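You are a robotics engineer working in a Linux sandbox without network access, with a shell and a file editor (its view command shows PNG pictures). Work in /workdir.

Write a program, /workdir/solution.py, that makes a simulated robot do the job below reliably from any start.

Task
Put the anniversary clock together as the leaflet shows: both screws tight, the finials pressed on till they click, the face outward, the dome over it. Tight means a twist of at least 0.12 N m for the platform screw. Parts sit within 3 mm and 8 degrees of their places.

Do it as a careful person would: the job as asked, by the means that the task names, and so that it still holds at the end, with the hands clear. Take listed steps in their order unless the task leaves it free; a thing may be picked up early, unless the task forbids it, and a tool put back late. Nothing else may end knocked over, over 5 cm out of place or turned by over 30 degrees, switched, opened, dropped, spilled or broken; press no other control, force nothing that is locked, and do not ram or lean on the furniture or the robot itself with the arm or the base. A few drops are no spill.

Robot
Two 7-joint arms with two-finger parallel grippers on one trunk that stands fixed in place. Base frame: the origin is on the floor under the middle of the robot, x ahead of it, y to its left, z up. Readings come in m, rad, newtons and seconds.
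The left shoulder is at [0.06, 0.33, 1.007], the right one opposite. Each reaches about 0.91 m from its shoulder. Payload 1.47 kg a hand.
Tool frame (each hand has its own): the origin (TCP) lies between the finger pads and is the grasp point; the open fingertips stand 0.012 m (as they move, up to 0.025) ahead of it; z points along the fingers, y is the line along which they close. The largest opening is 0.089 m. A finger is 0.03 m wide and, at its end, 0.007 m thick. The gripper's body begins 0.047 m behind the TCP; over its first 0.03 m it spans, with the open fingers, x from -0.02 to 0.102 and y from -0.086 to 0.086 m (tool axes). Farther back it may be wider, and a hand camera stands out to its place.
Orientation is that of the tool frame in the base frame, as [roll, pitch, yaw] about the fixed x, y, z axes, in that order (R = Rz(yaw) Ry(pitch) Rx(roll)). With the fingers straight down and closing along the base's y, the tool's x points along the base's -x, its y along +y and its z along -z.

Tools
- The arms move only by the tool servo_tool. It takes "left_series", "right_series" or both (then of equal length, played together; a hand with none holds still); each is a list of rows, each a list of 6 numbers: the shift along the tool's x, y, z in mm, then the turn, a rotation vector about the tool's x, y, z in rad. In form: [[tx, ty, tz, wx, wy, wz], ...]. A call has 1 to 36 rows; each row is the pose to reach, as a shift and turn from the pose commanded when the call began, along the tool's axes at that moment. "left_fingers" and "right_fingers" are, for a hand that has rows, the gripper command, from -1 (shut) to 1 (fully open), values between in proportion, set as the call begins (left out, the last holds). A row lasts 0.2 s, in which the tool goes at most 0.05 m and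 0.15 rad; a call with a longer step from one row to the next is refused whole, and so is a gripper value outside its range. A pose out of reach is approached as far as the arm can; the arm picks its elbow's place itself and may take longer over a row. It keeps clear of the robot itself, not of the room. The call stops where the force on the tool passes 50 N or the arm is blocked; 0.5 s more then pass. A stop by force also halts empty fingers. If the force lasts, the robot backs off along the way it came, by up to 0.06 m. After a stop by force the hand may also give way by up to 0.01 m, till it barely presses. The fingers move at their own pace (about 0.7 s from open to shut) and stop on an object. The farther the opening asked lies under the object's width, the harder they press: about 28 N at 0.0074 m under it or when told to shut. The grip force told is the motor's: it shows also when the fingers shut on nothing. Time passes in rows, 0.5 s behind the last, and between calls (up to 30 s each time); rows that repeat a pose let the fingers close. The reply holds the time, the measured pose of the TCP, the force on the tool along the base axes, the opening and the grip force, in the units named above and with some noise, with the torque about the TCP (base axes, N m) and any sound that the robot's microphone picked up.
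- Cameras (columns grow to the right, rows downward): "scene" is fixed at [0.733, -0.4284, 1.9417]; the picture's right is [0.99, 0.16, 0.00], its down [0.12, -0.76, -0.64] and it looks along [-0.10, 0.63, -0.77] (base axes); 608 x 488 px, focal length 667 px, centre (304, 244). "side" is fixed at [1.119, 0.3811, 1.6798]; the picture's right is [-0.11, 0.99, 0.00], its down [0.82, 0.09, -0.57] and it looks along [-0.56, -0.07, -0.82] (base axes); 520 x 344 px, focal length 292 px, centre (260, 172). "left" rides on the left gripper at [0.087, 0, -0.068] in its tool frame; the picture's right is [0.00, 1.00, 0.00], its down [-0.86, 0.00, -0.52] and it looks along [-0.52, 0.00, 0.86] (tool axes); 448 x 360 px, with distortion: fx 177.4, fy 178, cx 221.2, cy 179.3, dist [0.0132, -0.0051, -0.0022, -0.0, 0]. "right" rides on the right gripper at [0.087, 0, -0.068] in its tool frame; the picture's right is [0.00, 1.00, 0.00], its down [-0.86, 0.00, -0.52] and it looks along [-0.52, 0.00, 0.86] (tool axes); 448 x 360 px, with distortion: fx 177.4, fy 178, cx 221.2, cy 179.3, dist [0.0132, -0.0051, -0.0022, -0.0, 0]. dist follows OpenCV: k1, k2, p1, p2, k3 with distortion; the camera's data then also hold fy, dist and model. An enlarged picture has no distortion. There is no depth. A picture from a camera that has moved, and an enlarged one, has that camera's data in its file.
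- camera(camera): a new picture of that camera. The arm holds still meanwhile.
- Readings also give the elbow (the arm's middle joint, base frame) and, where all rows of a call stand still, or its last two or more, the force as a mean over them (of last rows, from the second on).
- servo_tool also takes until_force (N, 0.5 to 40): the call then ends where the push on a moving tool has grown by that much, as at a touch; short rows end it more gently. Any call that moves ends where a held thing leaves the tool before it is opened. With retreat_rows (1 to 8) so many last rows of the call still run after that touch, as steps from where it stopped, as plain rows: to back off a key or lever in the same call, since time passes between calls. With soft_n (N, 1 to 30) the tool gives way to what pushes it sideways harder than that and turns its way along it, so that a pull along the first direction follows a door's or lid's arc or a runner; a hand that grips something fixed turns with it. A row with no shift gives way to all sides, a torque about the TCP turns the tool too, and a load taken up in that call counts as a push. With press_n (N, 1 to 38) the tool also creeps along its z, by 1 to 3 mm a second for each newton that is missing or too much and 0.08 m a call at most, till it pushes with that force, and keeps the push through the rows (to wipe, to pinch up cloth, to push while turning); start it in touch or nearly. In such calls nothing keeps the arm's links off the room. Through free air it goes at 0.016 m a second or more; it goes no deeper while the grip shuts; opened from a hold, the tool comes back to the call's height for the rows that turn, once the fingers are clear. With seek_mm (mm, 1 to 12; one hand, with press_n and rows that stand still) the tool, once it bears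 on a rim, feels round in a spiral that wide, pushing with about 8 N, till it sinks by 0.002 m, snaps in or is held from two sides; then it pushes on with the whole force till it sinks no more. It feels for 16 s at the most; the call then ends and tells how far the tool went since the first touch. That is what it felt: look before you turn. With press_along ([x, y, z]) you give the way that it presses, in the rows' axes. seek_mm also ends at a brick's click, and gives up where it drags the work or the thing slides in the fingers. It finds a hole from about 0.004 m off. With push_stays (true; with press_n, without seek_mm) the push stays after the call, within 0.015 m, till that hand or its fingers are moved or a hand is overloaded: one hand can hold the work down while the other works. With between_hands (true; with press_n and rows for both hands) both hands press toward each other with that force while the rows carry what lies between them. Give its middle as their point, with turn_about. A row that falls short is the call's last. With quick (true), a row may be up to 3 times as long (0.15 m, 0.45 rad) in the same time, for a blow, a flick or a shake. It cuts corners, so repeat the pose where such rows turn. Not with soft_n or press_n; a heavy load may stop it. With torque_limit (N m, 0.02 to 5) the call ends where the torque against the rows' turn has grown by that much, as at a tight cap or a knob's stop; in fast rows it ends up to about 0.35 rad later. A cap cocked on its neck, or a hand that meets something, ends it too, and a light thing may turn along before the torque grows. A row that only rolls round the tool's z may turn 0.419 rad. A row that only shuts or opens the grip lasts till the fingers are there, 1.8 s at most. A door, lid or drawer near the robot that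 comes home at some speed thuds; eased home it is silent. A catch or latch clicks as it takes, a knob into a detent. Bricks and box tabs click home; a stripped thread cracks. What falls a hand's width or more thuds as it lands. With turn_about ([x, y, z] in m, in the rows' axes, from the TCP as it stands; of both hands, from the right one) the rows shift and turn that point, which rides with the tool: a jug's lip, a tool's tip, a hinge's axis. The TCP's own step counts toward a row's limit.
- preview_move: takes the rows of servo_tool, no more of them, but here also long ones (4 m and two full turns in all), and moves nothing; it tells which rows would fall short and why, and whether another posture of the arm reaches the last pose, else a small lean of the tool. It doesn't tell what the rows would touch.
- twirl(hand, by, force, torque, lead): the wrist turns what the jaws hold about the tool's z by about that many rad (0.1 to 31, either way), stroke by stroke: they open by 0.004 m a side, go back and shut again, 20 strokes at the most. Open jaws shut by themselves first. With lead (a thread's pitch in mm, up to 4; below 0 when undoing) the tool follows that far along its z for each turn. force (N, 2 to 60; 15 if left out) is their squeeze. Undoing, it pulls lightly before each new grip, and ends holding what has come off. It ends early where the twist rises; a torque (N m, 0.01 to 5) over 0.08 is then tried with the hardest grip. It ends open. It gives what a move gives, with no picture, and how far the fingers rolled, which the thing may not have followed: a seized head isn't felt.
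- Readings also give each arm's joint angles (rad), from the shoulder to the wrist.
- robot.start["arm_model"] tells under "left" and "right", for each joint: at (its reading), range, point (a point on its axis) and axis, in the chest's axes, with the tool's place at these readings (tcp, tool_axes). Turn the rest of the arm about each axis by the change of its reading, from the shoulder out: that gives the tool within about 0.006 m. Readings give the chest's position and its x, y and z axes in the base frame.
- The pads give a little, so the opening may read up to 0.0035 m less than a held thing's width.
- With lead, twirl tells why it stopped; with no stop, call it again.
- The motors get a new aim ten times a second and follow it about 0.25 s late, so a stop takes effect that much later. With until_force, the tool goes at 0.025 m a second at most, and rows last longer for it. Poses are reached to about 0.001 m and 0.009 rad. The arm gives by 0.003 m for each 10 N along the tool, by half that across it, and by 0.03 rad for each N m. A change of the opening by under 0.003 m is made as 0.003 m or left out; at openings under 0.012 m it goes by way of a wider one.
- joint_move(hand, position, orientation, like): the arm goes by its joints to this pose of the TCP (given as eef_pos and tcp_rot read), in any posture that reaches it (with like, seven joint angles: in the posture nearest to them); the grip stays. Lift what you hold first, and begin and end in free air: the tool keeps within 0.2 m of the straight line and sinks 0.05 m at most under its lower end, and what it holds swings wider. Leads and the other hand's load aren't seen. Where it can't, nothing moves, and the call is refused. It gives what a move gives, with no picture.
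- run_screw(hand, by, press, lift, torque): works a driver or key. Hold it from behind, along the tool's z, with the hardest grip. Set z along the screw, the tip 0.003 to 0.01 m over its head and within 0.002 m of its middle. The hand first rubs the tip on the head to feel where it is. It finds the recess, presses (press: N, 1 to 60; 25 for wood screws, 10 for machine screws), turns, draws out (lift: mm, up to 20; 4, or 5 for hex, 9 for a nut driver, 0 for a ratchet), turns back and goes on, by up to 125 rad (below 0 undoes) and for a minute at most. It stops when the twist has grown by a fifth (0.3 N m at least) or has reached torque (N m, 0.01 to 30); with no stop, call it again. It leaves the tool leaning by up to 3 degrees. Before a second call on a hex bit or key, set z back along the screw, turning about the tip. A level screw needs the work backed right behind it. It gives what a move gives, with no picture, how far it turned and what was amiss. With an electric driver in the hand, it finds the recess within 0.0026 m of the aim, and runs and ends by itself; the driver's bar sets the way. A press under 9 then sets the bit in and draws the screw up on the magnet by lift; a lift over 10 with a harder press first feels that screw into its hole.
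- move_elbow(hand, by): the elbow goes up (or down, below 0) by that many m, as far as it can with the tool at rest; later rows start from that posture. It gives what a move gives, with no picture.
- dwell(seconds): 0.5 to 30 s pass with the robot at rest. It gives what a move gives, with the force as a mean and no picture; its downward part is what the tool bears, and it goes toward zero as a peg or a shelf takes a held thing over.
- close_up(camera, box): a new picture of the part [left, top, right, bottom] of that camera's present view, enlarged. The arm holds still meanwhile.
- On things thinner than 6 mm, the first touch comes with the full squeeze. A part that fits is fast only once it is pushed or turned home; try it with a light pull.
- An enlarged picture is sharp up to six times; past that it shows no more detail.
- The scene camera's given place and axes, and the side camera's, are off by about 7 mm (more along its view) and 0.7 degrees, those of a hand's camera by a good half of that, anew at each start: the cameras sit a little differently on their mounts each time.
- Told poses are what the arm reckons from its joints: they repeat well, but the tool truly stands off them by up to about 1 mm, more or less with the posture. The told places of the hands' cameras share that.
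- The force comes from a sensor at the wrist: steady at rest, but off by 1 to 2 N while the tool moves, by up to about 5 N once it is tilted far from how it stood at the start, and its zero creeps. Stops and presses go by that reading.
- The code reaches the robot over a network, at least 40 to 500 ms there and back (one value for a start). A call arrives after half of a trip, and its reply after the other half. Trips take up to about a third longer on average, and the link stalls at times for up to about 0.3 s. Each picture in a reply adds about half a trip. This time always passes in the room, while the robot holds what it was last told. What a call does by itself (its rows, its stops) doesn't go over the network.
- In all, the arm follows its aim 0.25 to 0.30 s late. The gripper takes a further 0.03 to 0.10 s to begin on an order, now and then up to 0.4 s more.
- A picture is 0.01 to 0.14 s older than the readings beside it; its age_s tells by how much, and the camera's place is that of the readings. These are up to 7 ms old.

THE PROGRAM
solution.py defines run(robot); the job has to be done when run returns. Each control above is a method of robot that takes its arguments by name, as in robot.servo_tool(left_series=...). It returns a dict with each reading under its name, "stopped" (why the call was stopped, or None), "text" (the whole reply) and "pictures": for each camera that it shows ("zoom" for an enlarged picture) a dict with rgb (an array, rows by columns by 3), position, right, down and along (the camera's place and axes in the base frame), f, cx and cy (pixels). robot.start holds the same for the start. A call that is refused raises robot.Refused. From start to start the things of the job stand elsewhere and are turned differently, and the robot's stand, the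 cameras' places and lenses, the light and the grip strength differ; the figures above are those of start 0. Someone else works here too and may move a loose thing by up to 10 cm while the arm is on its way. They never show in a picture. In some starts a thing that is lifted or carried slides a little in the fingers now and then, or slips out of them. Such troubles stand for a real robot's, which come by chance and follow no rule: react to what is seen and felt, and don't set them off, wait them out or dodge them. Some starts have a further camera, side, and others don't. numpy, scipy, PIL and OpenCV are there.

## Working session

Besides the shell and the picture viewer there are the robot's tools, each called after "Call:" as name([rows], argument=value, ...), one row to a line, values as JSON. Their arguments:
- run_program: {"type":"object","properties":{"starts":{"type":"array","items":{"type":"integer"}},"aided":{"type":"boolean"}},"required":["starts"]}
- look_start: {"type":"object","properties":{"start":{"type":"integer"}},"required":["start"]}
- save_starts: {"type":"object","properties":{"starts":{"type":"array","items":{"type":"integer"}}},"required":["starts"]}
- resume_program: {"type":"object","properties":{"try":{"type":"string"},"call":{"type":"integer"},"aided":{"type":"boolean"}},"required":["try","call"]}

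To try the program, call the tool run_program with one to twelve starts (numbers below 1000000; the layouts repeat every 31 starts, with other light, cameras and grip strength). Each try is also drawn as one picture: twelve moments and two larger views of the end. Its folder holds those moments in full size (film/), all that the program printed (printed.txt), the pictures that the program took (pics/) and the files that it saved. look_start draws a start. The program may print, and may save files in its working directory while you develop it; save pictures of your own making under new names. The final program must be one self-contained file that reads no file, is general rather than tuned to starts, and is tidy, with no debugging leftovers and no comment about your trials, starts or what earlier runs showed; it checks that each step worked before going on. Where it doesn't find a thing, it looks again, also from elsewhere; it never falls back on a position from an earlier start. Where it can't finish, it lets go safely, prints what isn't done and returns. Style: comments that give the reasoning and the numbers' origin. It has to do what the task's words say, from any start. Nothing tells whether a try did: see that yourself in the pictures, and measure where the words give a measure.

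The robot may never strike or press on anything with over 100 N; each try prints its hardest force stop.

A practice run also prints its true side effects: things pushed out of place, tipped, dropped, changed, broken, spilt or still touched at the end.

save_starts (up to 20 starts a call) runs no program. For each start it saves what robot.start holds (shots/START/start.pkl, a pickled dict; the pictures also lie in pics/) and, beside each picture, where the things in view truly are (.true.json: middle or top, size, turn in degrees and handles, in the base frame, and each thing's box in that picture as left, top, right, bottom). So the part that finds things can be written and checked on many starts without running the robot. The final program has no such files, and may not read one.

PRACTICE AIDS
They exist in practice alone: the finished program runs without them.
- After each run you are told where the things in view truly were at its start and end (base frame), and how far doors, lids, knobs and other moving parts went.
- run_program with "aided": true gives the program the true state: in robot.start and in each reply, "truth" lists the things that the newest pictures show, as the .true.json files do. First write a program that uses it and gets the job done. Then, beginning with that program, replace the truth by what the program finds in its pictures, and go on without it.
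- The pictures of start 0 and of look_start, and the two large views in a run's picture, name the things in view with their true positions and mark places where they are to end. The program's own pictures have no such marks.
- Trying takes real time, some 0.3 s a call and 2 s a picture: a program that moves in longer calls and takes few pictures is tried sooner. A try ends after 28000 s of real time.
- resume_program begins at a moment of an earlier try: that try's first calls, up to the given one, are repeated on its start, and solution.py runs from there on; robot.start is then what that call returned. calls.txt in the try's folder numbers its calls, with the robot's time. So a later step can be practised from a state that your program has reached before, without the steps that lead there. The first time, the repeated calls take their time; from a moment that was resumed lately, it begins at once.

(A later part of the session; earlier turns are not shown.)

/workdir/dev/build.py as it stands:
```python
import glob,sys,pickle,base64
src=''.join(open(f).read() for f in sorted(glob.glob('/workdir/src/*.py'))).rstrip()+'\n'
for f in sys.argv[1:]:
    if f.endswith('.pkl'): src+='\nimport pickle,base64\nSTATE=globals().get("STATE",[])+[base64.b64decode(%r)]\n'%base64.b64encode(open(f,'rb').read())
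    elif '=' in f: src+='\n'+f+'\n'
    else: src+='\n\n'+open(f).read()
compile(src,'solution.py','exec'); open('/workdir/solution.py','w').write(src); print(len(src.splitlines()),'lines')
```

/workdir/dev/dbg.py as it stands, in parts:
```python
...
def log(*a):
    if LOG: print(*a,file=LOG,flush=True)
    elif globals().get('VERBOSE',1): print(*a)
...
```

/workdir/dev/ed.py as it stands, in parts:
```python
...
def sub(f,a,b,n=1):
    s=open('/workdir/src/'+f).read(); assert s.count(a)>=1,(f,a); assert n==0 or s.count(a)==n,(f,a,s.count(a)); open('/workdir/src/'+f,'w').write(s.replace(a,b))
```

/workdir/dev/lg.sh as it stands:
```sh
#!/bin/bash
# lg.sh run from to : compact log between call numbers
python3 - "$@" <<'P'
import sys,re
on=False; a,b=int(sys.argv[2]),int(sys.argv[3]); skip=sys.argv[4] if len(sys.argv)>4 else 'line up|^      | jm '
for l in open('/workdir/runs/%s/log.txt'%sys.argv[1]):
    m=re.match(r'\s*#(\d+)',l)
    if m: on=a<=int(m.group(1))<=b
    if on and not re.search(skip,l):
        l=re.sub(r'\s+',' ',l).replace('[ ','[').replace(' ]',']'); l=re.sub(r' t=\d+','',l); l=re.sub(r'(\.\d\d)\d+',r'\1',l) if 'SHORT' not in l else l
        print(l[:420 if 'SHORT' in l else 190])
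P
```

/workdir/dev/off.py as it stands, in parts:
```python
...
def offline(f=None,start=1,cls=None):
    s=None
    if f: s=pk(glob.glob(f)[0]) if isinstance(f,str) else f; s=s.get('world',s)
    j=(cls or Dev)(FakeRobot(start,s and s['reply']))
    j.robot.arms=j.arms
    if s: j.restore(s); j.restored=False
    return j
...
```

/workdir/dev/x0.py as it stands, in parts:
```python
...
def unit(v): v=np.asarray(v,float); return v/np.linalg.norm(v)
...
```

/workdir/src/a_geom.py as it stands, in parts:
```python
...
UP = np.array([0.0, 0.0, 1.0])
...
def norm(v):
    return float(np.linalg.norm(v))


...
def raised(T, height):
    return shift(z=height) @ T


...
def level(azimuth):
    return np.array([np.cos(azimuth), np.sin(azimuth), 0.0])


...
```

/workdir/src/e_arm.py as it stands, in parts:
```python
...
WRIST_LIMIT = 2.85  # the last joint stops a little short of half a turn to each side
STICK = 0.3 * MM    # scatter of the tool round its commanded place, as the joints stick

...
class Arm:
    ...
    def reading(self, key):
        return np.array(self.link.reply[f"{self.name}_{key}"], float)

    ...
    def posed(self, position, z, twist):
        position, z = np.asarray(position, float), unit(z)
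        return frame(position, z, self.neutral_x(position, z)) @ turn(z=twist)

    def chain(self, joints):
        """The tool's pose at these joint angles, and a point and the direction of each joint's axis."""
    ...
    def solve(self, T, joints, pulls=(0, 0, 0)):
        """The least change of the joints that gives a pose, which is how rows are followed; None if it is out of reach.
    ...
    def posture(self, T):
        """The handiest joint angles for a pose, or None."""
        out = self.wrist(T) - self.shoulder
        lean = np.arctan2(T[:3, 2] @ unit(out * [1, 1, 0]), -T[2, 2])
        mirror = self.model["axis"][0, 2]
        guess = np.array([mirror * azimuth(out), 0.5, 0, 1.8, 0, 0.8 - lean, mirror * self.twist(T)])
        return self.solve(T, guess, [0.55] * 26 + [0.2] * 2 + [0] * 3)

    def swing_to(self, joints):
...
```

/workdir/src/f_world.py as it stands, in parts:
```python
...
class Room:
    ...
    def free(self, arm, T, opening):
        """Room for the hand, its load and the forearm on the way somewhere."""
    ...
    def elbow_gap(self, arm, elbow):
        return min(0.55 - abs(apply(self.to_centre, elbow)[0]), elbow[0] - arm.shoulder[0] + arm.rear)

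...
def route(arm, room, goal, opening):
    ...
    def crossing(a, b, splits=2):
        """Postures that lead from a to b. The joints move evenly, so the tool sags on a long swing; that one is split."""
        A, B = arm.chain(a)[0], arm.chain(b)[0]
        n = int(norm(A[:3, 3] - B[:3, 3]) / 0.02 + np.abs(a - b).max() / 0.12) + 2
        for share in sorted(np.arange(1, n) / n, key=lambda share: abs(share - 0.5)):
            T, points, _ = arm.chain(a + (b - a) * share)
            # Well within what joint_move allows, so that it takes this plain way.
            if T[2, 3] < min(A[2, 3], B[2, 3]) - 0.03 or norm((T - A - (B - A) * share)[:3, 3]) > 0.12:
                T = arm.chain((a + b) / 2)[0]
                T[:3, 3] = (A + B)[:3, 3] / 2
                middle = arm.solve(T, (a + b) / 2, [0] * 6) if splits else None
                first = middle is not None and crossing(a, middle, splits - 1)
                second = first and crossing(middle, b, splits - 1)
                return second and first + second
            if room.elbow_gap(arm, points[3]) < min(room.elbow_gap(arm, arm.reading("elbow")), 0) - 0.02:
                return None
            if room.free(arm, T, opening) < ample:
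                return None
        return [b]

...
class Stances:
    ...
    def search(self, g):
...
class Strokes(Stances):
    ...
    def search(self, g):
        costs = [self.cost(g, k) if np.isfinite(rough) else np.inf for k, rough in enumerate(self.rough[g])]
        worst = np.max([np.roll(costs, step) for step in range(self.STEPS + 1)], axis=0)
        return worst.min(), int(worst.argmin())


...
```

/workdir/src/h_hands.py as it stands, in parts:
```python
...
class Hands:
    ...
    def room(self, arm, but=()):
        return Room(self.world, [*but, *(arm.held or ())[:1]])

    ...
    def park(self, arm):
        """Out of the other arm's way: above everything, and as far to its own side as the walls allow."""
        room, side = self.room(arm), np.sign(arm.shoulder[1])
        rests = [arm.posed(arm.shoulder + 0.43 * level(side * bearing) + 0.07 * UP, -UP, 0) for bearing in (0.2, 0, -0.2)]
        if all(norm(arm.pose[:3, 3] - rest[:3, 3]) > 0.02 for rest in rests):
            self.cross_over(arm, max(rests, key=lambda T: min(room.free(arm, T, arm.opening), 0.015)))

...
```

```bash
cd /workdir; export OMP_NUM_THREADS=1 OPENBLAS_NUM_THREADS=1; sed -n 250,445p src/h_hands.py; cat > /tmp/r1.py <<'P'
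exec(open('/workdir/dev/off.py').read())
j=offline('/workdir/runs/046_start12/s0459*',12); arm=j.arms[1]; room=j.room(arm)
q=arm.reading('joint angles'); T=arm.pose; print(q,T,arm.opening,arm.reading('elbow'))
print('free',room.free(arm,T,arm.opening))
for back in (0,.04,.08):
  qq=q
  for h in np.arange(.015,.3,.015):
    X=raised(T,h); X[:3,3]+=back*h/.15*unit((arm.shoulder-T[:3,3])*[1,1,0])
    qq=arm.solve(X,qq)
    print(back,round(h,3),round(room.free(arm,X,arm.opening),4),qq)
    if qq is None: break
print(arm.model['range'])
P
python /tmp/r1.py; grep ' jm ' runs/046_start12/log.txt | tail -4
```

```text
        super().__init__(robot)
        self.base, self.vantages, self.sightings = None, {}, []
        self.blanks = []    # places where a close look did not bear out a find

    def glance(self):
        """Find the boards roughly, with all cameras as they stand."""
        pictures = self.robot.start["pictures"]
        for _ in range(3):
            poses = find_boards([View(picture, Eye()) for picture in pictures.values()], DESK + BOARD_THICK)
            if poses:
                self.world = World(DESK)
                self.world.boards = [Thing(solid, T) for solid, T in zip((LEFT_BOARD, RIGHT_BOARD), poses)]
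                self.allow_elbows()
                return
            pictures = {name: self.robot.camera(camera=name)["pictures"][name] for name in pictures}
        raise Trouble("the two boards are nowhere to be seen")

    def allow_elbows(self):
        """Where the robot stands askew to the table, the nearer arm has room behind it, back to the other shoulder."""
        ahead = [apply(inv(self.world.centre), arm.shoulder)[1] for arm in self.arms]
        for arm, own in zip(self.arms, ahead):
            arm.rear += max(own - min(ahead) - 0.1, 0)

    def nearer_arm(self, point):
        return min(self.arms, key=lambda arm: norm(arm.shoulder - point))

    def sight_fingers(self, arm, opening):
        """The fingers are the camera's best yardstick: they stand at a known place, right where the work is."""
        arm.grip(opening)
        view = self.snap(arm, apply(arm.pose, [0, 0, 0.008]), opening / 2 + 0.022)
        (solid, pose), view.hidden_by = view.hidden_by[0], []
        self.sightings.append(Sighting(solid, pose, belief([1e-5] * 6), [view]))

    def overview(self, afresh):
        """Two panoramas of each third of the table; afresh, from other sides than the last ones."""
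        views, thirds = [], [apply(self.world.centre, [along, 0.02, 0]) for along in (-0.28, 0, 0.28)]
        for k in sorted(range(3), key=lambda k: min(norm(thirds[k] - arm.pose[:3, 3]) for arm in self.arms)):
            arm, earlier = self.nearer_arm(thirds[k]), self.vantages.get(k, [])[-2:] if afresh else []
            for opening in (0.05, 0.02):
                vantage = self.vantage(arm, thirds[k], 0.02, earlier, distance=0.42, slant=0.4, bearings=(-0.25,))
                self.travel(arm, vantage, opening=FULL_OPENING)
                views.append(self.panorama(arm))
                earlier.append(views[-1])
                if k not in self.vantages:
                    self.sight_fingers(arm, opening)
            self.vantages[k] = earlier
        return views

    def measure_boards(self, views):
        world = self.world
        poses = find_boards(views, world.table + BOARD_THICK) or [board.pose for board in world.boards]
        prior = belief([0.02, 0.02, 1e-4 if self.base else 0.02, 1e-3, 1e-3, 0.1])
        if self.base:
            for board, pose in zip(world.boards, poses):
                board.pose = fit(board.solid, pose, views, prior, reach=0.012, rounds=6)[0]
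            return
        boards = [Sighting(board.solid, pose, prior, views) for board, pose in zip(world.boards, poses)]
        calibrate(boards, 0.014)
        self.sightings += boards
        calibrate(self.sightings, 0.006)
        # A board's dark side blends with its edge, which makes it seem a millimetre lower than it is.
        self.set_table(np.mean([board.pose[2, 3] for board in boards]) + MM - BOARD_THICK, boards)
        around = np.vstack([apply(board.pose, 1.15 * board.solid.cloud) for board in boards])
        for eye in {view.eye for view in views}:
            samples = [view.tones[..., 2][tuple(pixels[view.inside(pixels)].astype(int).T[::-1])]
                       for view in views if view.eye is eye for pixels in [view.project(around)]]
            eye.table_red = np.percentile(np.concatenate(samples), 40)

    def set_table(self, height, boards):
        self.world.table = height
        for board, seen in zip(self.world.boards, boards):
            board.pose = raised(seen.pose, height + BOARD_THICK - seen.pose[2, 3])

    def sight_base(self, base):
        """The base's pose by three close views. Only its rods and what is on them tell its turn, so every turn is tried."""
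        arm, views = self.nearer_arm(base.middle), []
        for _ in range(3):
            views.append(self.look(arm, base.middle, 0.075, views))
        load = [(thing.solid, inv(base.pose) @ thing.pose) for thing in self.world.parts if thing.host]
        upper = Solid([Piece(apply(T, piece.points) / MM, piece.stuff)
                       for solid, T in [(RODS, np.eye(4))] + load for piece in solid.pieces])
        near = self.world.near(base.middle, 0.15, [thing for thing in self.world.parts if thing.host or thing is base])
        pose, share = fit(DISC, upright(base.pose), views, belief([0.005] * 3 + [1e-3] * 3), near, 4 * MM)
        if share < 0.4:
            raise Trouble("the base is not where it was")
        pose, share = max((fit(upper, pose @ turn(z=yaw), views, belief([2e-4] * 3 + [1e-3, 1e-3, 0.1]), [(DISC, pose)], rounds=3)
                           for yaw in np.radians(np.arange(-90, 90, 6))), key=lambda fitted: fitted[1])
        self.note("base turn", Thing(upper, pose), pose, views, share, to_row(inv(base.pose) @ pose) * 1000)
        if share < 0.3:
            raise Trouble("the base's rods are not to be seen")
        return pose, views

    def adopt_base(self, base):
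        """The close views of the base also settle the table's height and the rest of the camera's offset."""
        pose, views = self.sight_base(base)
        self.sightings.append(Sighting(BASE, pose, belief([0.005, 0.005, 0.005, 1e-3, 1e-3, 0.1]), views))
        calibrate(self.sightings, 2 * MM)
        base.pose = self.sightings[-1].pose
        self.set_table(base.pose[2, 3], self.sightings[-3:-1])
        self.base = base

    def follow_base(self, pose, noise):
        """Believe a new pose of the base only if it differs by more than the noise of the views that gave it."""
        ends = [(s * ROD * MM, 0, 0) for s in SIDES]
        if lengths((apply(pose, ends) - apply(self.base.pose, ends))[:, :2]).max() > noise:
            self.world.shift_with_load(self.base, raised(pose, self.base.pose[2, 3] - pose[2, 3]))

    def survey(self, afresh=False):
        """Find anew where everything is; only what is already fitted on the base is kept."""
        world = self.world
        world.doubt()
        views = self.overview(afresh)
        self.measure_boards(views)
        coarse = Search(world, views, world.centre[:3, 3], 0.7, 4 * MM)
        world.top = coarse.table_top()
        coarse.keep_to(world.top)
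        for board in world.boards:
            coarse.explain(board)
        world.scenery = list(filter(None, [coarse.leaflet()])) or world.scenery
        world.parts = [thing for thing in world.parts if thing.host]
        search = Search(world, views, world.centre[:3, 3], 0.6, 1.5 * MM)
        search.keep_to(world.top, *world.scenery)
        for thing in world.boards + world.scenery:
            search.explain(thing, 2 * MM if thing in world.boards else 8 * MM)

        base = next(search.parts([KINDS["base"]]), None)
        if self.base:
            if base:    # its turn doesn't show from afar
                self.follow_base(shift(*(base.pose - self.base.pose)[:3, 3]) @ self.base.pose, 3 * MM)
            base = self.base
        elif not base:
            raise Trouble("the base is nowhere to be seen")
        world.parts.append(base)
        for thing in world.parts:
            search.explain(thing)
        dome = search.dome()
        small = [kind for name, kind in KINDS.items() if name not in ("base", "dome")]
        for thing in itertools.chain(filter(None, [dome]), search.parts(small)):
            world.parts.append(thing)
            search.explain(thing)
        # Finds beyond the kit's count are glints or shadows: the least clear go, and those that failed a close look.
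        for kind in small:
            found = sorted((thing for thing in world.parts if thing.kind is kind), key=self.credit, reverse=True)
            for thing in found[kind.count:]:
                world.parts.remove(thing)
        self.note("survey", views)
        if not dome or not world.scenery:
            raise Trouble("the dome or the leaflet is nowhere to be seen")
        world.unseen = 0.0
        if self.base:
            self.follow_base(self.sight_base(base)[0], MM)
        else:
            self.adopt_base(base)

    def credit(self, thing):
        return thing.share + 9 * bool(thing.host) - 0.3 * sum(norm(thing.middle - place) < 0.01 for place in self.blanks)

    def loose(self, kind):
        return [thing for thing in self.world.parts if thing.kind is kind and not thing.host]

    def examine(self, arm, thing):
        """Settle a part's pose from two sides, trying the other ways of lying that look alike from afar."""
        kind, views = thing.kind, []
        for _ in range(2):
            views.append(self.look(arm, thing.middle, thing.solid.radius, views))
        pose, _ = max((self.refit(thing, views, reach=4 * MM, pose=raised(thing.pose, lift)) for lift in (0, 0.006, -0.006)),
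                      key=lambda fitted: fitted[1])
        middle = pose @ shift(*thing.solid.middle)
        rivals = [pose, thing.pose]
        if kind.name in ("weight", "screw"):
            rivals += [shift(*middle[:3, 3] - apply(T, thing.solid.middle)) @ T for T in rough_poses(kind, 3)]
        elif kind.name in ("face", "movement"):
            rivals.append(middle @ turn(z=np.pi) @ shift(*-thing.solid.middle))
        elif kind.name == "platform":    # its faces differ only by the pins, which can't fail to show if they are on top
            down, up = sorted((pose, pose @ shift(z=PLATFORM_THICK * MM) @ turn(x=np.pi)), key=lambda T: T[2, 2])
            pins = fit(PLATE_PINS, up, views, belief([5e-4] * 3 + [0.01] * 3), [(PLATE, up)], 1.5 * MM)[1]
            self.note("pins", pins)
            rivals = [up if pins > 0.35 else down]
        pose, share = max((self.refit(thing, views, self.resting_belief(T), 1.5 * MM, T) for T in rivals),
                          key=lambda fitted: fitted[1])
        # A part that stands nearly upright stands quite upright, unless that fits clearly worse.
        sign = np.sign(pose[2, 2])
        if abs(pose[2, 2]) > 0.99:
            about = shift(*apply(pose, thing.solid.middle))
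            level_pose = about @ swing(sign * pose[:3, 2], UP) @ inv(about) @ pose
            level_pose, level_share = self.refit(thing, views, FLAT, MM, level_pose)
            if level_share > share - 0.04:
                pose, share = level_pose, level_share
        self.note("examine", thing, pose, views, share)
        if share < 0.4:
            self.blanks.append(thing.middle)
            raise Trouble(f"the {kind.name} is not where it was")
        thing.pose = pose
        return views


[ 1.42  1.46 -1.26  1.98  0.18 -1.14  1.2 ] [[ 0.    0.54  0.84  0.64]
 [ 0.01 -0.84  0.54  0.04]
 [ 1.    0.01 -0.    0.94]
 [ 0.    0.    0.    1.  ]] 0.016 [ 0.15 -0.05  1.02]
free 0.015198144
0 0.015 0.02 [ 1.43  1.43 -1.28  1.99  0.14 -1.13  1.21]
0 0.03 0.02 [ 1.43  1.4  -1.3   2.    0.1  -1.13  1.22]
0 0.045 0.02 [ 1.44  1.37 -1.32  2.01  0.07 -1.12  1.23]
0 0.06 0.02 [ 1.45  1.34 -1.35  2.02  0.03 -1.12  1.24]
0 0.075 0.02 [ 1.45  1.31 -1.37  2.02 -0.01 -1.11  1.24]
0 0.09 0.02 [ 1.46  1.28 -1.39  2.02 -0.05 -1.1   1.25]
0 0.105 0.02 [ 1.47  1.25 -1.42  2.02 -0.09 -1.09  1.26]
0 0.12 0.02 [ 1.47  1.21 -1.44  2.02 -0.13 -1.07  1.27]
0 0.135 0.02 [ 1.48  1.18 -1.46  2.02 -0.17 -1.06  1.27]
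0 0.15 0.02 [ 1.48  1.15 -1.48  2.01 -0.21 -1.04  1.28]
0 0.165 0.02 [ 1.49  1.12 -1.5   2.   -0.25 -1.03  1.29]
0 0.18 0.02 [ 1.5   1.09 -1.53  1.99 -0.29 -1.01  1.3 ]
0 0.195 0.02 [ 1.5   1.06 -1.54  1.97 -0.34 -0.99  1.31]
0 0.21 0.02 [ 1.51  1.02 -1.56  1.95 -0.38 -0.97  1.32]
0 0.225 0.02 [ 1.51  0.99 -1.58  1.93 -0.42 -0.95  1.34]
0 0.24 0.02 [ 1.51  0.96 -1.59  1.91 -0.46 -0.93  1.35]
0 0.255 0.02 [ 1.52  0.92 -1.61  1.89 -0.51 -0.9   1.37]
0 0.27 0.02 [ 1.52  0.89 -1.62  1.86 -0.56 -0.88  1.38]
0 0.285 0.02 [ 1.52  0.86 -1.63  1.83 -0.6  -0.85  1.4 ]
0.04 0.015 0.02 [ 1.43  1.43 -1.28  2.01  0.14 -1.14  1.21]
0.04 0.03 0.02 [ 1.45  1.4  -1.3   2.04  0.1  -1.15  1.22]
0.04 0.045 0.02 [ 1.46  1.36 -1.33  2.06  0.07 -1.15  1.23]
0.04 0.06 0.02 [ 1.48  1.33 -1.35  2.08  0.03 -1.15  1.23]
0.04 0.075 0.02 [ 1.5   1.3  -1.38  2.11 -0.01 -1.15  1.24]
0.04 0.09 0.02 [ 1.51  1.26 -1.41  2.12 -0.05 -1.15  1.24]
0.04 0.105 0.02 [ 1.53  1.23 -1.44  2.14 -0.09 -1.14  1.25]
0.04 0.12 0.02 [ 1.54  1.2  -1.47  2.15 -0.14 -1.14  1.26]
0.04 0.135 0.02 [ 1.56  1.17 -1.5   2.16 -0.18 -1.13  1.26]
0.04 0.15 0.02 [ 1.58  1.13 -1.53  2.17 -0.22 -1.12  1.27]
0.04 0.165 0.02 [ 1.6   1.1  -1.57  2.18 -0.26 -1.11  1.27]
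0.04 0.18 0.02 [ 1.62  1.07 -1.6   2.18 -0.31 -1.1   1.28]
0.04 0.195 0.02 [ 1.64  1.04 -1.64  2.18 -0.35 -1.08  1.29]
0.04 0.21 0.02 [ 1.66  1.01 -1.67  2.18 -0.4  -1.07  1.3 ]
0.04 0.225 0.02 [ 1.68  0.97 -1.71  2.17 -0.44 -1.05  1.31]
0.04 0.24 0.02 [ 1.7   0.94 -1.75  2.17 -0.49 -1.03  1.32]
0.04 0.255 0.02 [ 1.73  0.91 -1.78  2.16 -0.54 -1.01  1.33]
0.04 0.27 0.02 [ 1.75  0.88 -1.82  2.14 -0.59 -0.99  1.35]
0.04 0.285 0.02 [ 1.78  0.86 -1.86  2.13 -0.64 -0.97  1.37]
0.08 0.015 0.02 [ 1.44  1.43 -1.28  2.03  0.14 -1.15  1.21]
0.08 0.03 0.02 [ 1.47  1.39 -1.3   2.07  0.11 -1.16  1.22]
0.08 0.045 0.02 [ 1.49  1.36 -1.33  2.11  0.07 -1.17  1.23]
0.08 0.06 0.02 [ 1.51  1.32 -1.36  2.15  0.03 -1.18  1.23]
0.08 0.075 0.02 [ 1.54  1.29 -1.39  2.19 -0.01 -1.19  1.24]
0.08 0.09 0.02 [ 1.56  1.25 -1.42  2.22 -0.05 -1.19  1.24]
0.08 0.105 0.02 [ 1.59  1.22 -1.46  2.25 -0.1  -1.2   1.24]
0.08 0.12 0.02 [ 1.61  1.18 -1.5   2.28 -0.14 -1.2   1.25]
0.08 0.135 0.02 [ 1.64  1.15 -1.54  2.3  -0.19 -1.19  1.25]
0.08 0.15 0.02 [ 1.67  1.12 -1.59  2.32 -0.23 -1.19  1.25]
0.08 0.165 0.02 [ 1.7   1.09 -1.63  2.34 -0.28 -1.18  1.26]
0.08 0.18 0.02 [ 1.74  1.06 -1.69  2.36 -0.33 -1.17  1.26]
0.08 0.195 0.02 [ 1.77  1.03 -1.74  2.37 -0.38 -1.16  1.27]
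0.08 0.21 0.02 [ 1.81  1.   -1.8   2.38 -0.44 -1.15  1.28]
0.08 0.225 0.02 [ 1.84  0.98 -1.85  2.39 -0.49 -1.13  1.29]
0.08 0.24 0.02 [ 1.88  0.96 -1.92  2.39 -0.55 -1.12  1.31]
0.08 0.255 0.02 [ 1.92  0.94 -1.98  2.39 -0.6  -1.1   1.32]
0.08 0.27 0.02 [ 1.96  0.92 -2.04  2.39 -0.66 -1.09  1.35]
0.08 0.285 0.02 [ 1.99  0.91 -2.1   2.38 -0.72 -1.07  1.38]
[[-3.05  3.05]
 [-2.02  2.06]
 [-3.05  3.05]
 [-0.05  3.16]
 [-3.05  3.05]
 [-1.66  3.11]
 [-3.05  3.05]]
   #429 jm right dt 1.6 dq 0.45 dp 0.01 miss 0.05 0.6 [ 0.8  0.4 -0.6  2.2 -0.4  0.1 -0.9]  
   #433 jm right dt 3.6 dq 0.88 dp 0.07 miss 0.02 0.4 [ 0.3  0.7 -0.   1.4 -0.   1.  -1.4]  
   #442 jm right dt 2.4 dq 1.32 dp 0.10 miss 0.04 0.7 [ 0.4  0.4  0.   2.1 -0.  -0.1 -0.7]  
   #443 jm right dt 3.2 dq 1.14 dp 0.10 miss 2.06 0.7 [ 0.6  0.9 -0.   1.9  0.  -1.2 -0. ]  
```

```bash
cd /workdir; export OMP_NUM_THREADS=1 OPENBLAS_NUM_THREADS=1; cat > /tmp/r1.py <<'P'
exec(open('/workdir/dev/off.py').read())
j=offline('/workdir/runs/046_start12/s0459*',12); arm=j.arms[1]; room=j.room(arm)
q=arm.reading('joint angles'); T=arm.pose
rests = [arm.posed(arm.shoulder + 0.43 * level(-bearing) + 0.07 * UP, -UP, 0) for bearing in (0.2, 0, -0.2)]
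G=max(rests, key=lambda T: min(room.free(arm, T, arm.opening), 0.015)); b=arm.posture(G); print(b,G[:3,3])
for H in (.06,.14,.29):
  a=q
  for h in np.arange(.015,H,.015): a=arm.solve(raised(T,h),a)
  A=arm.chain(a)[0]
  print(H)
  for s in np.linspace(0,1,9):
    X,p,_=arm.chain(a+(b-a)*s); print('  ',X[:3,3],'dev',round(norm((X-A-(G-A)*s)[:3,3]),3),'free',round(room.free(arm,X,arm.opening),3),'elbow',p[3],round(room.elbow_gap(arm,p[3]),3))
P
python /tmp/r1.py; grep -h ' jm ' runs/04[3-6]*/log.txt | awk '{for(i=1;i<=NF;i++) if($i=="miss" && $(i+1)>0.25) print}' | cut -c1-130
```

```text
[ 0.   -0.17  0.    1.9   0.    1.4   0.  ] [ 0.49 -0.33  1.08]
0.06
   [0.64 0.04 0.98] dev 0.0 free 0.02 elbow [ 0.15 -0.05  1.05] 0.123
   [ 0.72 -0.08  0.94] dev 0.134 free 0.02 elbow [ 0.19 -0.08  1.1 ] 0.166
   [ 0.75 -0.18  0.9 ] dev 0.224 free 0.02 elbow [ 0.22 -0.12  1.14] 0.196
   [ 0.74 -0.25  0.87] dev 0.267 free 0.02 elbow [ 0.24 -0.17  1.19] 0.211
   [ 0.72 -0.29  0.86] dev 0.267 free 0.02 elbow [ 0.23 -0.22  1.23] 0.207
   [ 0.68 -0.3   0.89] dev 0.232 free 0.02 elbow [ 0.21 -0.27  1.26] 0.184
   [ 0.63 -0.31  0.94] dev 0.17 free 0.02 elbow [ 0.17 -0.31  1.28] 0.146
   [ 0.57 -0.32  1.01] dev 0.091 free 0.02 elbow [ 0.12 -0.33  1.3 ] 0.095
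   [ 0.49 -0.33  1.08] dev 0.0 free 0.02 elbow [ 0.06 -0.33  1.3 ] 0.038
0.14
   [0.64 0.04 1.07] dev 0.0 free 0.02 elbow [ 0.14 -0.06  1.11] 0.112
   [ 0.72 -0.08  1.03] dev 0.135 free 0.02 elbow [ 0.18 -0.1   1.15] 0.153
   [ 0.76 -0.19  0.98] dev 0.228 free 0.02 elbow [ 0.21 -0.14  1.18] 0.181
   [ 0.75 -0.26  0.94] dev 0.274 free 0.02 elbow [ 0.22 -0.19  1.22] 0.194
   [ 0.72 -0.31  0.92] dev 0.276 free 0.02 elbow [ 0.21 -0.24  1.24] 0.189
   [ 0.68 -0.33  0.93] dev 0.242 free 0.02 elbow [ 0.19 -0.28  1.27] 0.168
   [ 0.63 -0.33  0.97] dev 0.179 free 0.02 elbow [ 0.16 -0.31  1.29] 0.133
   [ 0.57 -0.33  1.02] dev 0.095 free 0.02 elbow [ 0.11 -0.33  1.3 ] 0.088
   [ 0.49 -0.33  1.08] dev 0.0 free 0.02 elbow [ 0.06 -0.33  1.3 ] 0.038
0.29
   [0.64 0.04 1.22] dev 0.0 free 0.02 elbow [ 0.12 -0.11  1.2 ] 0.098
   [ 0.73 -0.08  1.18] dev 0.13 free 0.02 elbow [ 0.16 -0.15  1.22] 0.133
   [ 0.77 -0.19  1.13] dev 0.222 free 0.02 elbow [ 0.18 -0.19  1.24] 0.155
   [ 0.77 -0.28  1.08] dev 0.273 free 0.02 elbow [ 0.19 -0.23  1.26] 0.163
   [ 0.74 -0.34  1.04] dev 0.28 free 0.02 elbow [ 0.18 -0.27  1.27] 0.158
   [ 0.69 -0.36  1.02] dev 0.25 free 0.02 elbow [ 0.16 -0.3   1.28] 0.14
   [ 0.64 -0.36  1.03] dev 0.187 free 0.02 elbow [ 0.14 -0.32  1.29] 0.112
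   [ 0.57 -0.35  1.05] dev 0.101 free 0.02 elbow [ 0.1  -0.33  1.3 ] 0.076
   [ 0.49 -0.33  1.08] dev 0.0 free 0.02 elbow [ 0.06 -0.33  1.3 ] 0.038
   #419 jm right dt 2.1 dq 1.06 dp 0.27 miss 0.34 0.9 [ 0.4  0.  -0.1  2.6 -1.1  0.6  0.4]  
   #411 jm left dt 1.1 dq 0.46 dp 0.29 miss 0.50 223.9 [-0.1  0.5 -0.   1.8  0.   0.8  0.1] stopped (left hand): the force on the 
   #983 jm right dt 3.6 dq 1.20 dp 0.09 miss 2.19 0.4 [ 0.6  0.8 -0.   2.2  0.1 -1.4 -0. ]  thud
   #281 jm right dt 1.9 dq 1.16 dp 0.23 miss 0.61 108.6 [ 0.5  0.5 -0.   1.8 -0.   0.8  1.1] stopped (right hand): the held thing 
   #404 jm right dt 2.7 dq 1.14 dp 0.16 miss 2.09 0.7 [ 0.6  0.8  0.   2.2  0.  -1.4 -0. ]  
   #545 jm right dt 2.5 dq 1.14 dp 0.16 miss 2.09 0.9 [ 0.6  0.8  0.   2.2  0.  -1.5 -0. ]  
   #688 jm right dt 2.6 dq 1.14 dp 0.16 miss 2.09 0.7 [ 0.6  0.8  0.   2.2  0.  -1.5 -0. ]  
   #255 jm right dt 4.2 dq 3.09 dp 0.39 miss 0.27 0.2 [-0.8  0.1  0.7  2.7 -0.1 -0.2 -1.7]  
   #301 jm right dt 3.8 dq 1.17 dp 0.21 miss 2.28 0.5 [ 0.7  0.8 -0.   1.9  0.1 -1.1 -0. ]  
   #281 jm right dt 1.8 dq 1.15 dp 0.23 miss 0.68 120.5 [0.5 0.5 0.  1.8 0.  0.8 1.1] stopped (right hand): the held thing left th
   #443 jm right dt 3.2 dq 1.14 dp 0.10 miss 2.06 0.7 [ 0.6  0.9 -0.   1.9  0.  -1.2 -0. ]  
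```

```bash
cd /workdir; export OMP_NUM_THREADS=1 OPENBLAS_NUM_THREADS=1; python - <<'P'
import re,glob,numpy as np
R=[]
for f in glob.glob('runs/04[2-6]*/log.txt'):
    for l in open(f):
        m=re.search(r'jm (\w+) .*miss ([\d.]+) ([\d.]+) \[(.*?)\]',l)
        if m:
            q=np.array(m.group(4).split(),float)
            if q[5]<-0.4: R.append((q[5],q[6],q[4],q[3],float(m.group(2)),f[5:16]))
for r in sorted(R): print(*r)
P
sed -n '/^def hand_boxes/,/^def box_gaps/p' src/c_models.py src/b_solid.py; dev/lg.sh 045_start1 975 990 'line up'
```

```text
-1.5 -0.0 0.0 2.2 2.09 045_start12
-1.5 -0.0 0.0 2.2 2.09 045_start12
-1.4 -0.0 0.0 2.2 2.09 045_start12
-1.4 -0.0 0.1 2.2 2.19 045_start1/
-1.2 -0.0 0.0 1.9 2.06 046_start12
-1.1 -0.4 0.0 2.8 0.02 045_start10
-1.1 -0.4 0.0 2.8 0.02 045_start10
-1.1 -0.4 0.0 2.8 0.02 045_start10
-1.1 -0.0 0.1 1.9 2.28 045_start14
-1.0 0.4 -0.0 2.6 0.02 045_start10
-0.9 -0.1 0.8 2.3 0.01 045_start1/
-0.9 -0.1 0.9 2.4 0.01 045_start1/
-0.8 -0.9 1.4 2.1 0.03 045_start1/
-0.7 0.0 -0.0 2.6 0.01 045_start10
-0.7 0.0 0.0 2.6 0.02 044_start5/
-0.7 0.0 -0.0 2.6 0.02 045_start14
-0.7 0.0 0.0 2.8 0.01 044_start5/
-0.6 -0.0 0.0 2.4 0.02 045_start1/
-0.6 0.0 -0.0 2.6 0.01 045_start12
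-0.6 0.0 0.0 2.6 0.01 045_start5/
-0.6 -0.0 0.0 2.6 0.02 044_start16
-0.6 0.0 -0.0 2.6 0.02 045_start12
-0.6 0.0 -0.0 2.6 0.02 045_start14
-0.6 0.0 0.0 2.6 0.02 045_start5/
-0.6 -0.0 0.0 2.6 0.03 045_start1/
-0.6 0.0 -0.0 2.6 0.03 045_start12
-0.6 0.0 0.0 2.6 0.03 045_start5/
-0.6 0.0 0.0 2.6 0.06 045_start5/
-0.6 0.0 0.0 2.6 0.06 045_start5/
-0.6 -0.0 0.0 2.7 0.01 045_start1/
-0.6 -0.0 0.0 2.7 0.02 044_start1/
-0.6 -0.0 0.0 2.7 0.02 045_start1/
-0.6 -0.0 0.0 2.7 0.02 045_start1/
-0.6 0.0 -0.0 2.7 0.08 045_start14
-0.5 -0.0 0.0 2.5 0.07 044_start16
-0.5 0.0 -0.0 2.6 0.04 046_start12
-0.5 0.0 -0.0 2.6 0.07 045_start12
-0.5 -0.0 0.0 2.6 0.11 044_start1/
-0.5 0.0 -0.0 2.6 0.11 044_start12
-0.5 0.0 -0.0 2.7 0.01 044_start12
-0.5 -0.0 0.0 2.7 0.01 044_start16
-0.5 0.0 0.0 2.7 0.02 045_start14
-0.5 -0.0 0.0 2.7 0.04 045_start1/
-0.5 0.0 0.0 2.7 0.08 045_start14
def hand_boxes(opening, gap=None):
    """Low and high corners of boxes round the hand's +y half; the fingers come first.

    With gap, the fingers' boxes cover all openings from that one up.
    """
    h, tip = opening / 2 / MM, fingertip(opening if gap is None else gap) / MM
    inner = h if gap is None else gap / 2 / MM
    return np.array([
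        [(-FINGER_HALF, inner, tip - 41), (FINGER_HALF, h + 7, tip)],
        [(-8, inner, tip - 41), (8, h + 14, tip - 8.7)],
        [(-15, inner, tip - 70), (15, h + 20, tip - 39)],
        [(-14, h + 20, tip - 75), (14, h + 36, tip - 50)],
        [(-9, h + 36, -100), (9, h + 53, tip - 60)],
        [(-28, -54, -100), (34, 54, -47)],          # body
        [(-42, -54, -290), (42, 54, -100)],         # body and wrist
        [(-59, -19, -125), (-28, 19, -80)],         # connector
        [(66, -26, -78), (105, 26, -55)],           # camera
        [(66, -26, -102), (118, 26, -72)],
        [(34, -14, -130), (90, 14, -85)]]) * MM     # its bracket


def box_gaps(points, T, boxes, rounded=0):
#976 last look finial [666.5 -142.2 754.3] tilt 91.2 0.69 0.90 
#979 grip finial 0.01 0.01 [0.34 0.86 -0.08 1.75 -1.34 5.06] 
 #982 jm right dt 2.5 dq 1.30 dp 0.08 miss 0.05 1.0 [0.3 0.3 0.1 2.2 -0. -0.2 -1.] 
 #983 jm right dt 3.6 dq 1.20 dp 0.09 miss 2.19 0.4 [0.6 0.8 -0. 2.2 0.1 -1.4 -0.] thud 
#986 in hand finial [601.5 13.7 906.7] tilt 0.3 0.93 [0.05 -0.01 -0.03 -0. -3.03 -1.64] 
#988 base base [607. 30.3 787.5] tilt 0.0 0.0 [0. 0. 0. 0. 0. 0.] 
TROUBLE the base is not where it was ['work', 'bring', 'insert', 'look', 'measure_host'] 
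 #989 servo_tool heard thud, thud stopped None 
 #990 jm right dt 2.9 dq 1.75 dp 0.08 miss 0.06 0.4 [1.7 0.4 -1.3 1.9 -0.3 0.6 -0.3] 
```

```bash
cd /workdir; export OMP_NUM_THREADS=1 OPENBLAS_NUM_THREADS=1; cat > /tmp/r1.py <<'P'
exec(open('/workdir/dev/off.py').read())
j=offline('/workdir/runs/046_start12/s0459*',12); arm=j.arms[1]; room=j.room(arm)
q=arm.reading('joint angles'); T=arm.pose
rests = [arm.posed(arm.shoulder + 0.43 * level(-bearing) + 0.07 * UP, -UP, 0) for bearing in (0.2, 0, -0.2)]
G=max(rests, key=lambda T: min(room.free(arm, T, arm.opening), 0.015)); b=arm.posture(G); print(b,G[:3,3])
for H in (.06,.14,.29):
  a=q
  for h in np.arange(.015,H,.015): a=arm.solve(raised(T,h),a)
  A=arm.chain(a)[0]
  X=arm.chain((a+b)/2)[0]; X[:3,3]=(A+G)[:3,3]/2
  print(H,X[:3,2],X[:3,3],(a+b)/2,[arm.solve(X,(a+b)/2,[0]*n) for n in (6,12)],arm.posture(X))
P
python /tmp/r1.py
```

```text
[ 0.   -0.17  0.    1.9   0.    1.4   0.  ] [ 0.49 -0.33  1.08]
0.06 [ 0.56 -0.21 -0.8 ] [ 0.56 -0.14  1.03] [ 0.72  0.6  -0.66  1.96  0.03  0.14  0.61] [None, array([ 2.33,  0.26, -1.92,  2.15, -0.35,  0.65,  1.09])] [ 0.44 -0.07  0.05  2.12 -0.7   0.77  1.32]
0.14 [ 0.6  -0.23 -0.77] [ 0.56 -0.14  1.07] [ 0.74  0.51 -0.73  1.96 -0.09  0.17  0.64] [None, array([ 2.41,  0.33, -2.02,  2.1 , -0.3 ,  0.71,  1.01])] [ 0.42 -0.12  0.1   2.07 -0.71  0.85  1.29]
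0.29 [ 0.69 -0.27 -0.67] [ 0.56 -0.14  1.15] [ 0.76  0.34 -0.81  1.87 -0.3   0.27  0.7 ] [None, array([ 1.51, -0.27, -0.81,  1.96, -1.04,  1.11,  1.41])] [ 0.39 -0.18  0.16  1.99 -0.79  0.93  1.28]
```

```bash
cd /workdir; export OMP_NUM_THREADS=1 OPENBLAS_NUM_THREADS=1; python - <<'P'
exec(open('/workdir/dev/ed.py').read())
sub('f_world','''                middle = arm.solve(T, (a + b) / 2, [0] * 6) if splits else None
                first = middle is not None and crossing(a, middle, splits - 1)
                second = first and crossing(middle, b, splits - 1)
                return second and first + second
''','''                for middle in (arm.solve(T, (a + b) / 2, [0] * 6), arm.posture(T)) if splits else ():
                    first = middle is not None and crossing(a, middle, splits - 1)
                    second = first and crossing(middle, b, splits - 1)
                    if second:
                        return first + second
                return None
''')
sub('e_arm','''        return self.solve(T, guess, [0.55] * 26 + [0.2] * 2 + [0] * 3)
''','''        joints = self.solve(T, guess, [0.55] * 26 + [0.2] * 2 + [0] * 3)
        return None if joints is None or joints[5] < WRIST_BACK else joints
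''')
sub('e_arm','''STICK = 0.3''','''WRIST_BACK = -0.85  # bent farther back than this, joint_move may take another posture, with the elbow swung out low
STICK = 0.3''')
P
cat dev/ed.py; cat > /tmp/r1.py <<'P'
exec(open('/workdir/dev/off.py').read())
j=offline('/workdir/runs/046_start12/s0459*',12); arm=j.arms[1]; room=j.room(arm)
j.park(arm); print(arm.pose)
P
python /tmp/r1.py; cat dev/t8.py
```

```text
import re
def sub(f,a,b,n=1):
    s=open('/workdir/src/'+f).read(); assert s.count(a)>=1,(f,a); assert n==0 or s.count(a)==n,(f,a,s.count(a)); open('/workdir/src/'+f,'w').write(s.replace(a,b))
# offline planning over saved survey states
import warnings; warnings.simplefilter('ignore')
exec(open('/workdir/dev/off.py').read()); VERBOSE=0
tilt=lambda T:np.degrees(angle(T[:3,2],UP))
class P(Dev):
    def note(j,*a): pass
    def examine(j,arm,thing):
        T=j.vantage(arm,thing.middle,thing.solid.radius); j.travel(arm,T,opening=FULL_OPENING); return []
    def pick(j,plan,views):
        j.last=plan; G=plan.taken@plan.grip.pose; j.travel(plan.arm,backed(G,.04),G,backed(G,.04),opening=plan.grip.width+plan.spare+.01); plan.arm.grip(plan.grip.width); plan.arm.held=plan.thing,inv(plan.grip.pose)
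    def carry(j,arm,pose,h):
        G=pose@inv(arm.held[1]); j.travel(arm,raised(G,h),G,raised(G,.04)); arm.held=None
    def set_down(j,arm,pose):
        p=j.last; th=p.thing; j.carry(arm,pose,.03)
        if th.solid is SCREWDRIVER and pose is p.taken: return
        print(' %s %s%.1f(t%.0f>%.0f h%.0f %s)'%(th.kind.name[:6],arm.name[0],p.cost,tilt(th.pose),tilt(pose),1000*(apply(pose,th.solid.points)[:,2].min()-j.world.ground(pose[:3,3])),(pose[:2,3]*1000).round()),end='')
        th.pose=pose; m=th.middle
        if th.solid is SCREW and 55<tilt(pose)<85: th.pose=shift(m[0],m[1],j.world.ground(m))@turn(z=azimuth(-pose[:3,2]))@th.kind.rests[1]
        elif th.solid is WEIGHT: th.pose=raised(pose,j.world.ground(m)-apply(pose,th.solid.points)[:,2].min())
    def insert(j,arm,seat):
        p=j.last; j.carry(arm,p.put,seat.clear+.025)
        if p.cost>3: print(' %s %s%.1f'%(seat.kind.name[:4],arm.name[0],p.cost),end='')
        p.thing.pose=p.put; p.thing.host=j.host(seat); seat.thing=p.thing
    def measure_host(j,*a): pass
    def aim_at(j,*a): pass
    def search_seats(j,*a): pass
    def press_home(j,seat): seat.snug=True
    def run_down(j,seat): seat.snug=True
    def drive(j,arm,seat,start):
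        if seat is j.screws[0]: print(' drv %s%.1f'%(arm.name[0],j.last.cost),end='')
        held=arm.held; j.carry(arm,start,.04); arm.held=held; seat.tight=True
_route=route
def route(arm,room,goal,opening):
    try: return _route(arm,room,goal,opening)
    except Trouble:
        print('\n  ROUTE',arm.name,'held',arm.held and arm.held[0].kind.name,[f.name for f in traceback.extract_stack()[-6:-2]])
        for T,q in((arm.pose,arm.reading('joint angles')),(goal,arm.posture(goal))):
            o=[]
            for h in np.arange(0,.3,.02):
                q=None if q is None else arm.solve(raised(T,h),q); o.append('%.0f%s'%(1000*room.free(arm,raised(T,h),opening),'x' if q is None else ''))
            print('   ',(T[:3,3]*1000).round(),'z',T[:3,2],'tw %.1f'%arm.twist(T),'q',arm.posture(T),' '.join(o))
        raise
def sim(j,skip=()):
    out=[]
    for words,act in iter(lambda:next(j.undone(),None),None):
        out.append(words)
        if out.count(words)>5: print(' LOOP',words,end=''); return
        try: act()
        except Trouble as t:
            for a in j.arms: a.held=None
            print(' **%s: %s**'%(words,t),end=''); pickle.dump(j.state(),open('/tmp/fail_%d_%s.pkl'%(s,words.split()[2]),'wb'))
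            if 'tighten' in words:
                for q in j.screws: q.tight=True
                continue
            if 'fit' not in words: return
            seat=act.args[0][0]; L=j.loose(seat.kind); th=L[0] if L else part(seat.kind.name,np.eye(4)); print((th.middle*1000).round(),'t%.0f'%tilt(th.pose),end='')
            th.pose=j.goal(seat); th.host=j.host(seat); seat.thing=th
def with_truth_rest(j,s):
    for p in j.world.parts:
        x=min([x for x in truth(s) if NAMES.get(x['name'])==p.kind.name],key=lambda x:norm(p.middle-x['centre']),default=None)
        if not x or p.solid is SCREWDRIVER or norm(p.middle-x['centre'])>.015: continue
        if p.kind.name=='screw' and x['tilt'] in(0,180): p.pose=shift(*x['centre'][:2],j.world.ground(x['centre']))@p.kind.rests[2*bool(x['tilt'])]
        elif x['tilt']==0: p.pose=upright(p.pose); p.pose=shift(*(np.array(x['centre'])-p.middle)*[0,0,1])@p.pose if p.kind.name in('face','platform') else p.pose
if __name__=='__main__':
  for s in map(int,sys.argv[1:]):
    j=offline('/workdir/dev/states/%d.pkl'%s,s,P); with_truth_rest(j,s); t0=time.time(); print(s,end=':'); sim(j); print('  %.0fs'%(time.time()-t0),flush=True)Traceback (most recent call last):
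  File "<stdin>", line 2, in <module>
  File "<string>", line 3, in sub
FileNotFoundError: [Errno 2] No such file or directory: '/workdir/src/f_world'
Traceback (most recent call last):
  File "/tmp/r1.py", line 3, in <module>
    j.park(arm); print(arm.pose)
    ~~~~~~^^^^^
  File "/workdir/src/h_hands.py", line 33, in park
    self.cross_over(arm, max(rests, key=lambda T: min(room.free(arm, T, arm.opening), 0.015)))
    ~~~~~~~~~~~~~~~^^^^^^^^^^^^^^^^^^^^^^^^^^^^^^^^^^^^^^^^^^^^^^^^^^^^^^^^^^^^^^^^^^^^^^^^^^^
  File "/workdir/src/h_hands.py", line 21, in cross_over
    up, postures, down = route(arm, self.room(arm), goal, max(arm.opening, opening or 0))
                         ~~~~~^^^^^^^^^^^^^^^^^^^^^^^^^^^^^^^^^^^^^^^^^^^^^^^^^^^^^^^^^^^
  File "/workdir/src/f_world.py", line 307, in route
    raise Trouble("no free way for the hand")
Trouble: no free way for the hand
```

```bash
cd /workdir; export OMP_NUM_THREADS=1 OPENBLAS_NUM_THREADS=1; sed -i "s|^    s=open('/workdir/src/'+f)|    f=f if f.endswith('.py') else f+'.py'\n    s=open('/workdir/src/'+f)|" dev/ed.py; python - <<'P'
exec(open('/workdir/dev/ed.py').read())
sub('f_world','''                middle = arm.solve(T, (a + b) / 2, [0] * 6) if splits else None
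                first = middle is not None and crossing(a, middle, splits - 1)
                second = first and crossing(middle, b, splits - 1)
                return second and first + second
''','''                for middle in (arm.solve(T, (a + b) / 2, [0] * 6), arm.posture(T)) if splits else ():
                    first = middle is not None and crossing(a, middle, splits - 1)
                    second = first and crossing(middle, b, splits - 1)
                    if second:
                        return first + second
                return None
''')
sub('e_arm','''        return self.solve(T, guess, [0.55] * 26 + [0.2] * 2 + [0] * 3)
''','''        joints = self.solve(T, guess, [0.55] * 26 + [0.2] * 2 + [0] * 3)
        return None if joints is None or joints[5] < WRIST_BACK else joints
''')
sub('e_arm','''STICK = 0.3''','''WRIST_BACK = -0.85  # bent farther back than this, joint_move may take another posture, with the elbow swung out low
STICK = 0.3''')
P
python /tmp/r1.py
python dev/build.py dev/dbg.py runs/045_start1/s0286_finial2.pkl runs/045_start12/s0260_finial2.pkl runs/045_start0/s0262_finial2.pkl runs/045_start14/s0253_finial2.pkl KEEP=1 MAXT=3 "SKIP=('pendulum','weight','screw')"
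```

```text
[[ 1.   -0.    0.    0.49]
 [-0.   -1.   -0.   -0.33]
 [ 0.    0.   -1.    1.08]
 [ 0.    0.    0.    1.  ]]
2625 lines
```

Call:
resume_program(try="runs/045_start0", call=262)

```text
start 0: the program ran to its end; ended at 485 s after 183 calls; force stops 9, the hardest at 53 N; side effects: none; picture: runs/047_start0/film.png
truly, at the start (base frame, m): clock base middle [0.452, 0.395, 0.788], turned -159.0 degrees; pendulum middle [0.405, 0.609, 0.779], turned -142.0 degrees; pendulum weight middle [0.136, 0.75, 0.748], turned -90.0 degrees; pendulum weight middle [0.159, 0.628, 0.756], turned 125.0 degrees; pendulum weight middle [0.317, 0.529, 0.756], turned 62.0 degrees; pendulum weight middle [0.244, 0.596, 0.756], turned 95.0 degrees; pillar middle [0.205, 0.719, 0.781], turned -42.0 degrees; pillar middle [0.25, 0.679, 0.781], turned -42.0 degrees; platform middle [0.398, 0.774, 0.752], turned -13.0 degrees; clock movement middle [0.753, 0.24, 0.769], turned 140.0 degrees; clock face middle [0.398, 0.688, 0.776], turned -42.0 degrees; clear dome middle [0.877, 0.322, 0.843], turned 105.0 degrees; platform screw middle [0.802, 0.119, 0.744], turned 11.0 degrees; finial middle [0.759, 0.169, 0.754], turned -30.0 degrees; finial middle [0.714, 0.206, 0.754], turned 15.0 degrees; pendulum board middle [0.286, 0.674, 0.751], turned -42.0 degrees
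truly, at the end (base frame, m): clock base middle [0.456, 0.396, 0.788], turned -159.0 degrees; pendulum middle [0.405, 0.609, 0.779], turned -142.0 degrees; pendulum weight middle [0.136, 0.75, 0.748], turned -90.0 degrees; pendulum weight middle [0.159, 0.628, 0.756], turned 125.0 degrees; pendulum weight middle [0.317, 0.529, 0.756], turned 62.0 degrees; pendulum weight middle [0.244, 0.596, 0.756], turned 95.0 degrees; pillar middle [0.417, 0.381, 0.798], turned -105.0 degrees; pillar middle [0.496, 0.411, 0.798], turned -101.0 degrees; platform middle [0.456, 0.396, 0.837], turned -159.0 degrees; clock movement middle [0.455, 0.399, 0.857], turned -157.0 degrees; clock face middle [0.398, 0.688, 0.776], turned -42.0 degrees; clear dome middle [0.878, 0.322, 0.843], turned 105.0 degrees; platform screw middle [0.802, 0.119, 0.744], turned 11.0 degrees; finial middle [0.442, 0.388, 0.889], turned -122.0 degrees; finial middle [0.714, 0.206, 0.754], turned 15.0 degrees; stubby screwdriver middle [0.618, 0.247, 0.764], turned -51.0 degrees
Not done: press finial 2 home; fit the finial (1 to go); fit the face (1 to go); fit the dome (1 to go).
calls 445 t 485 real 487
```

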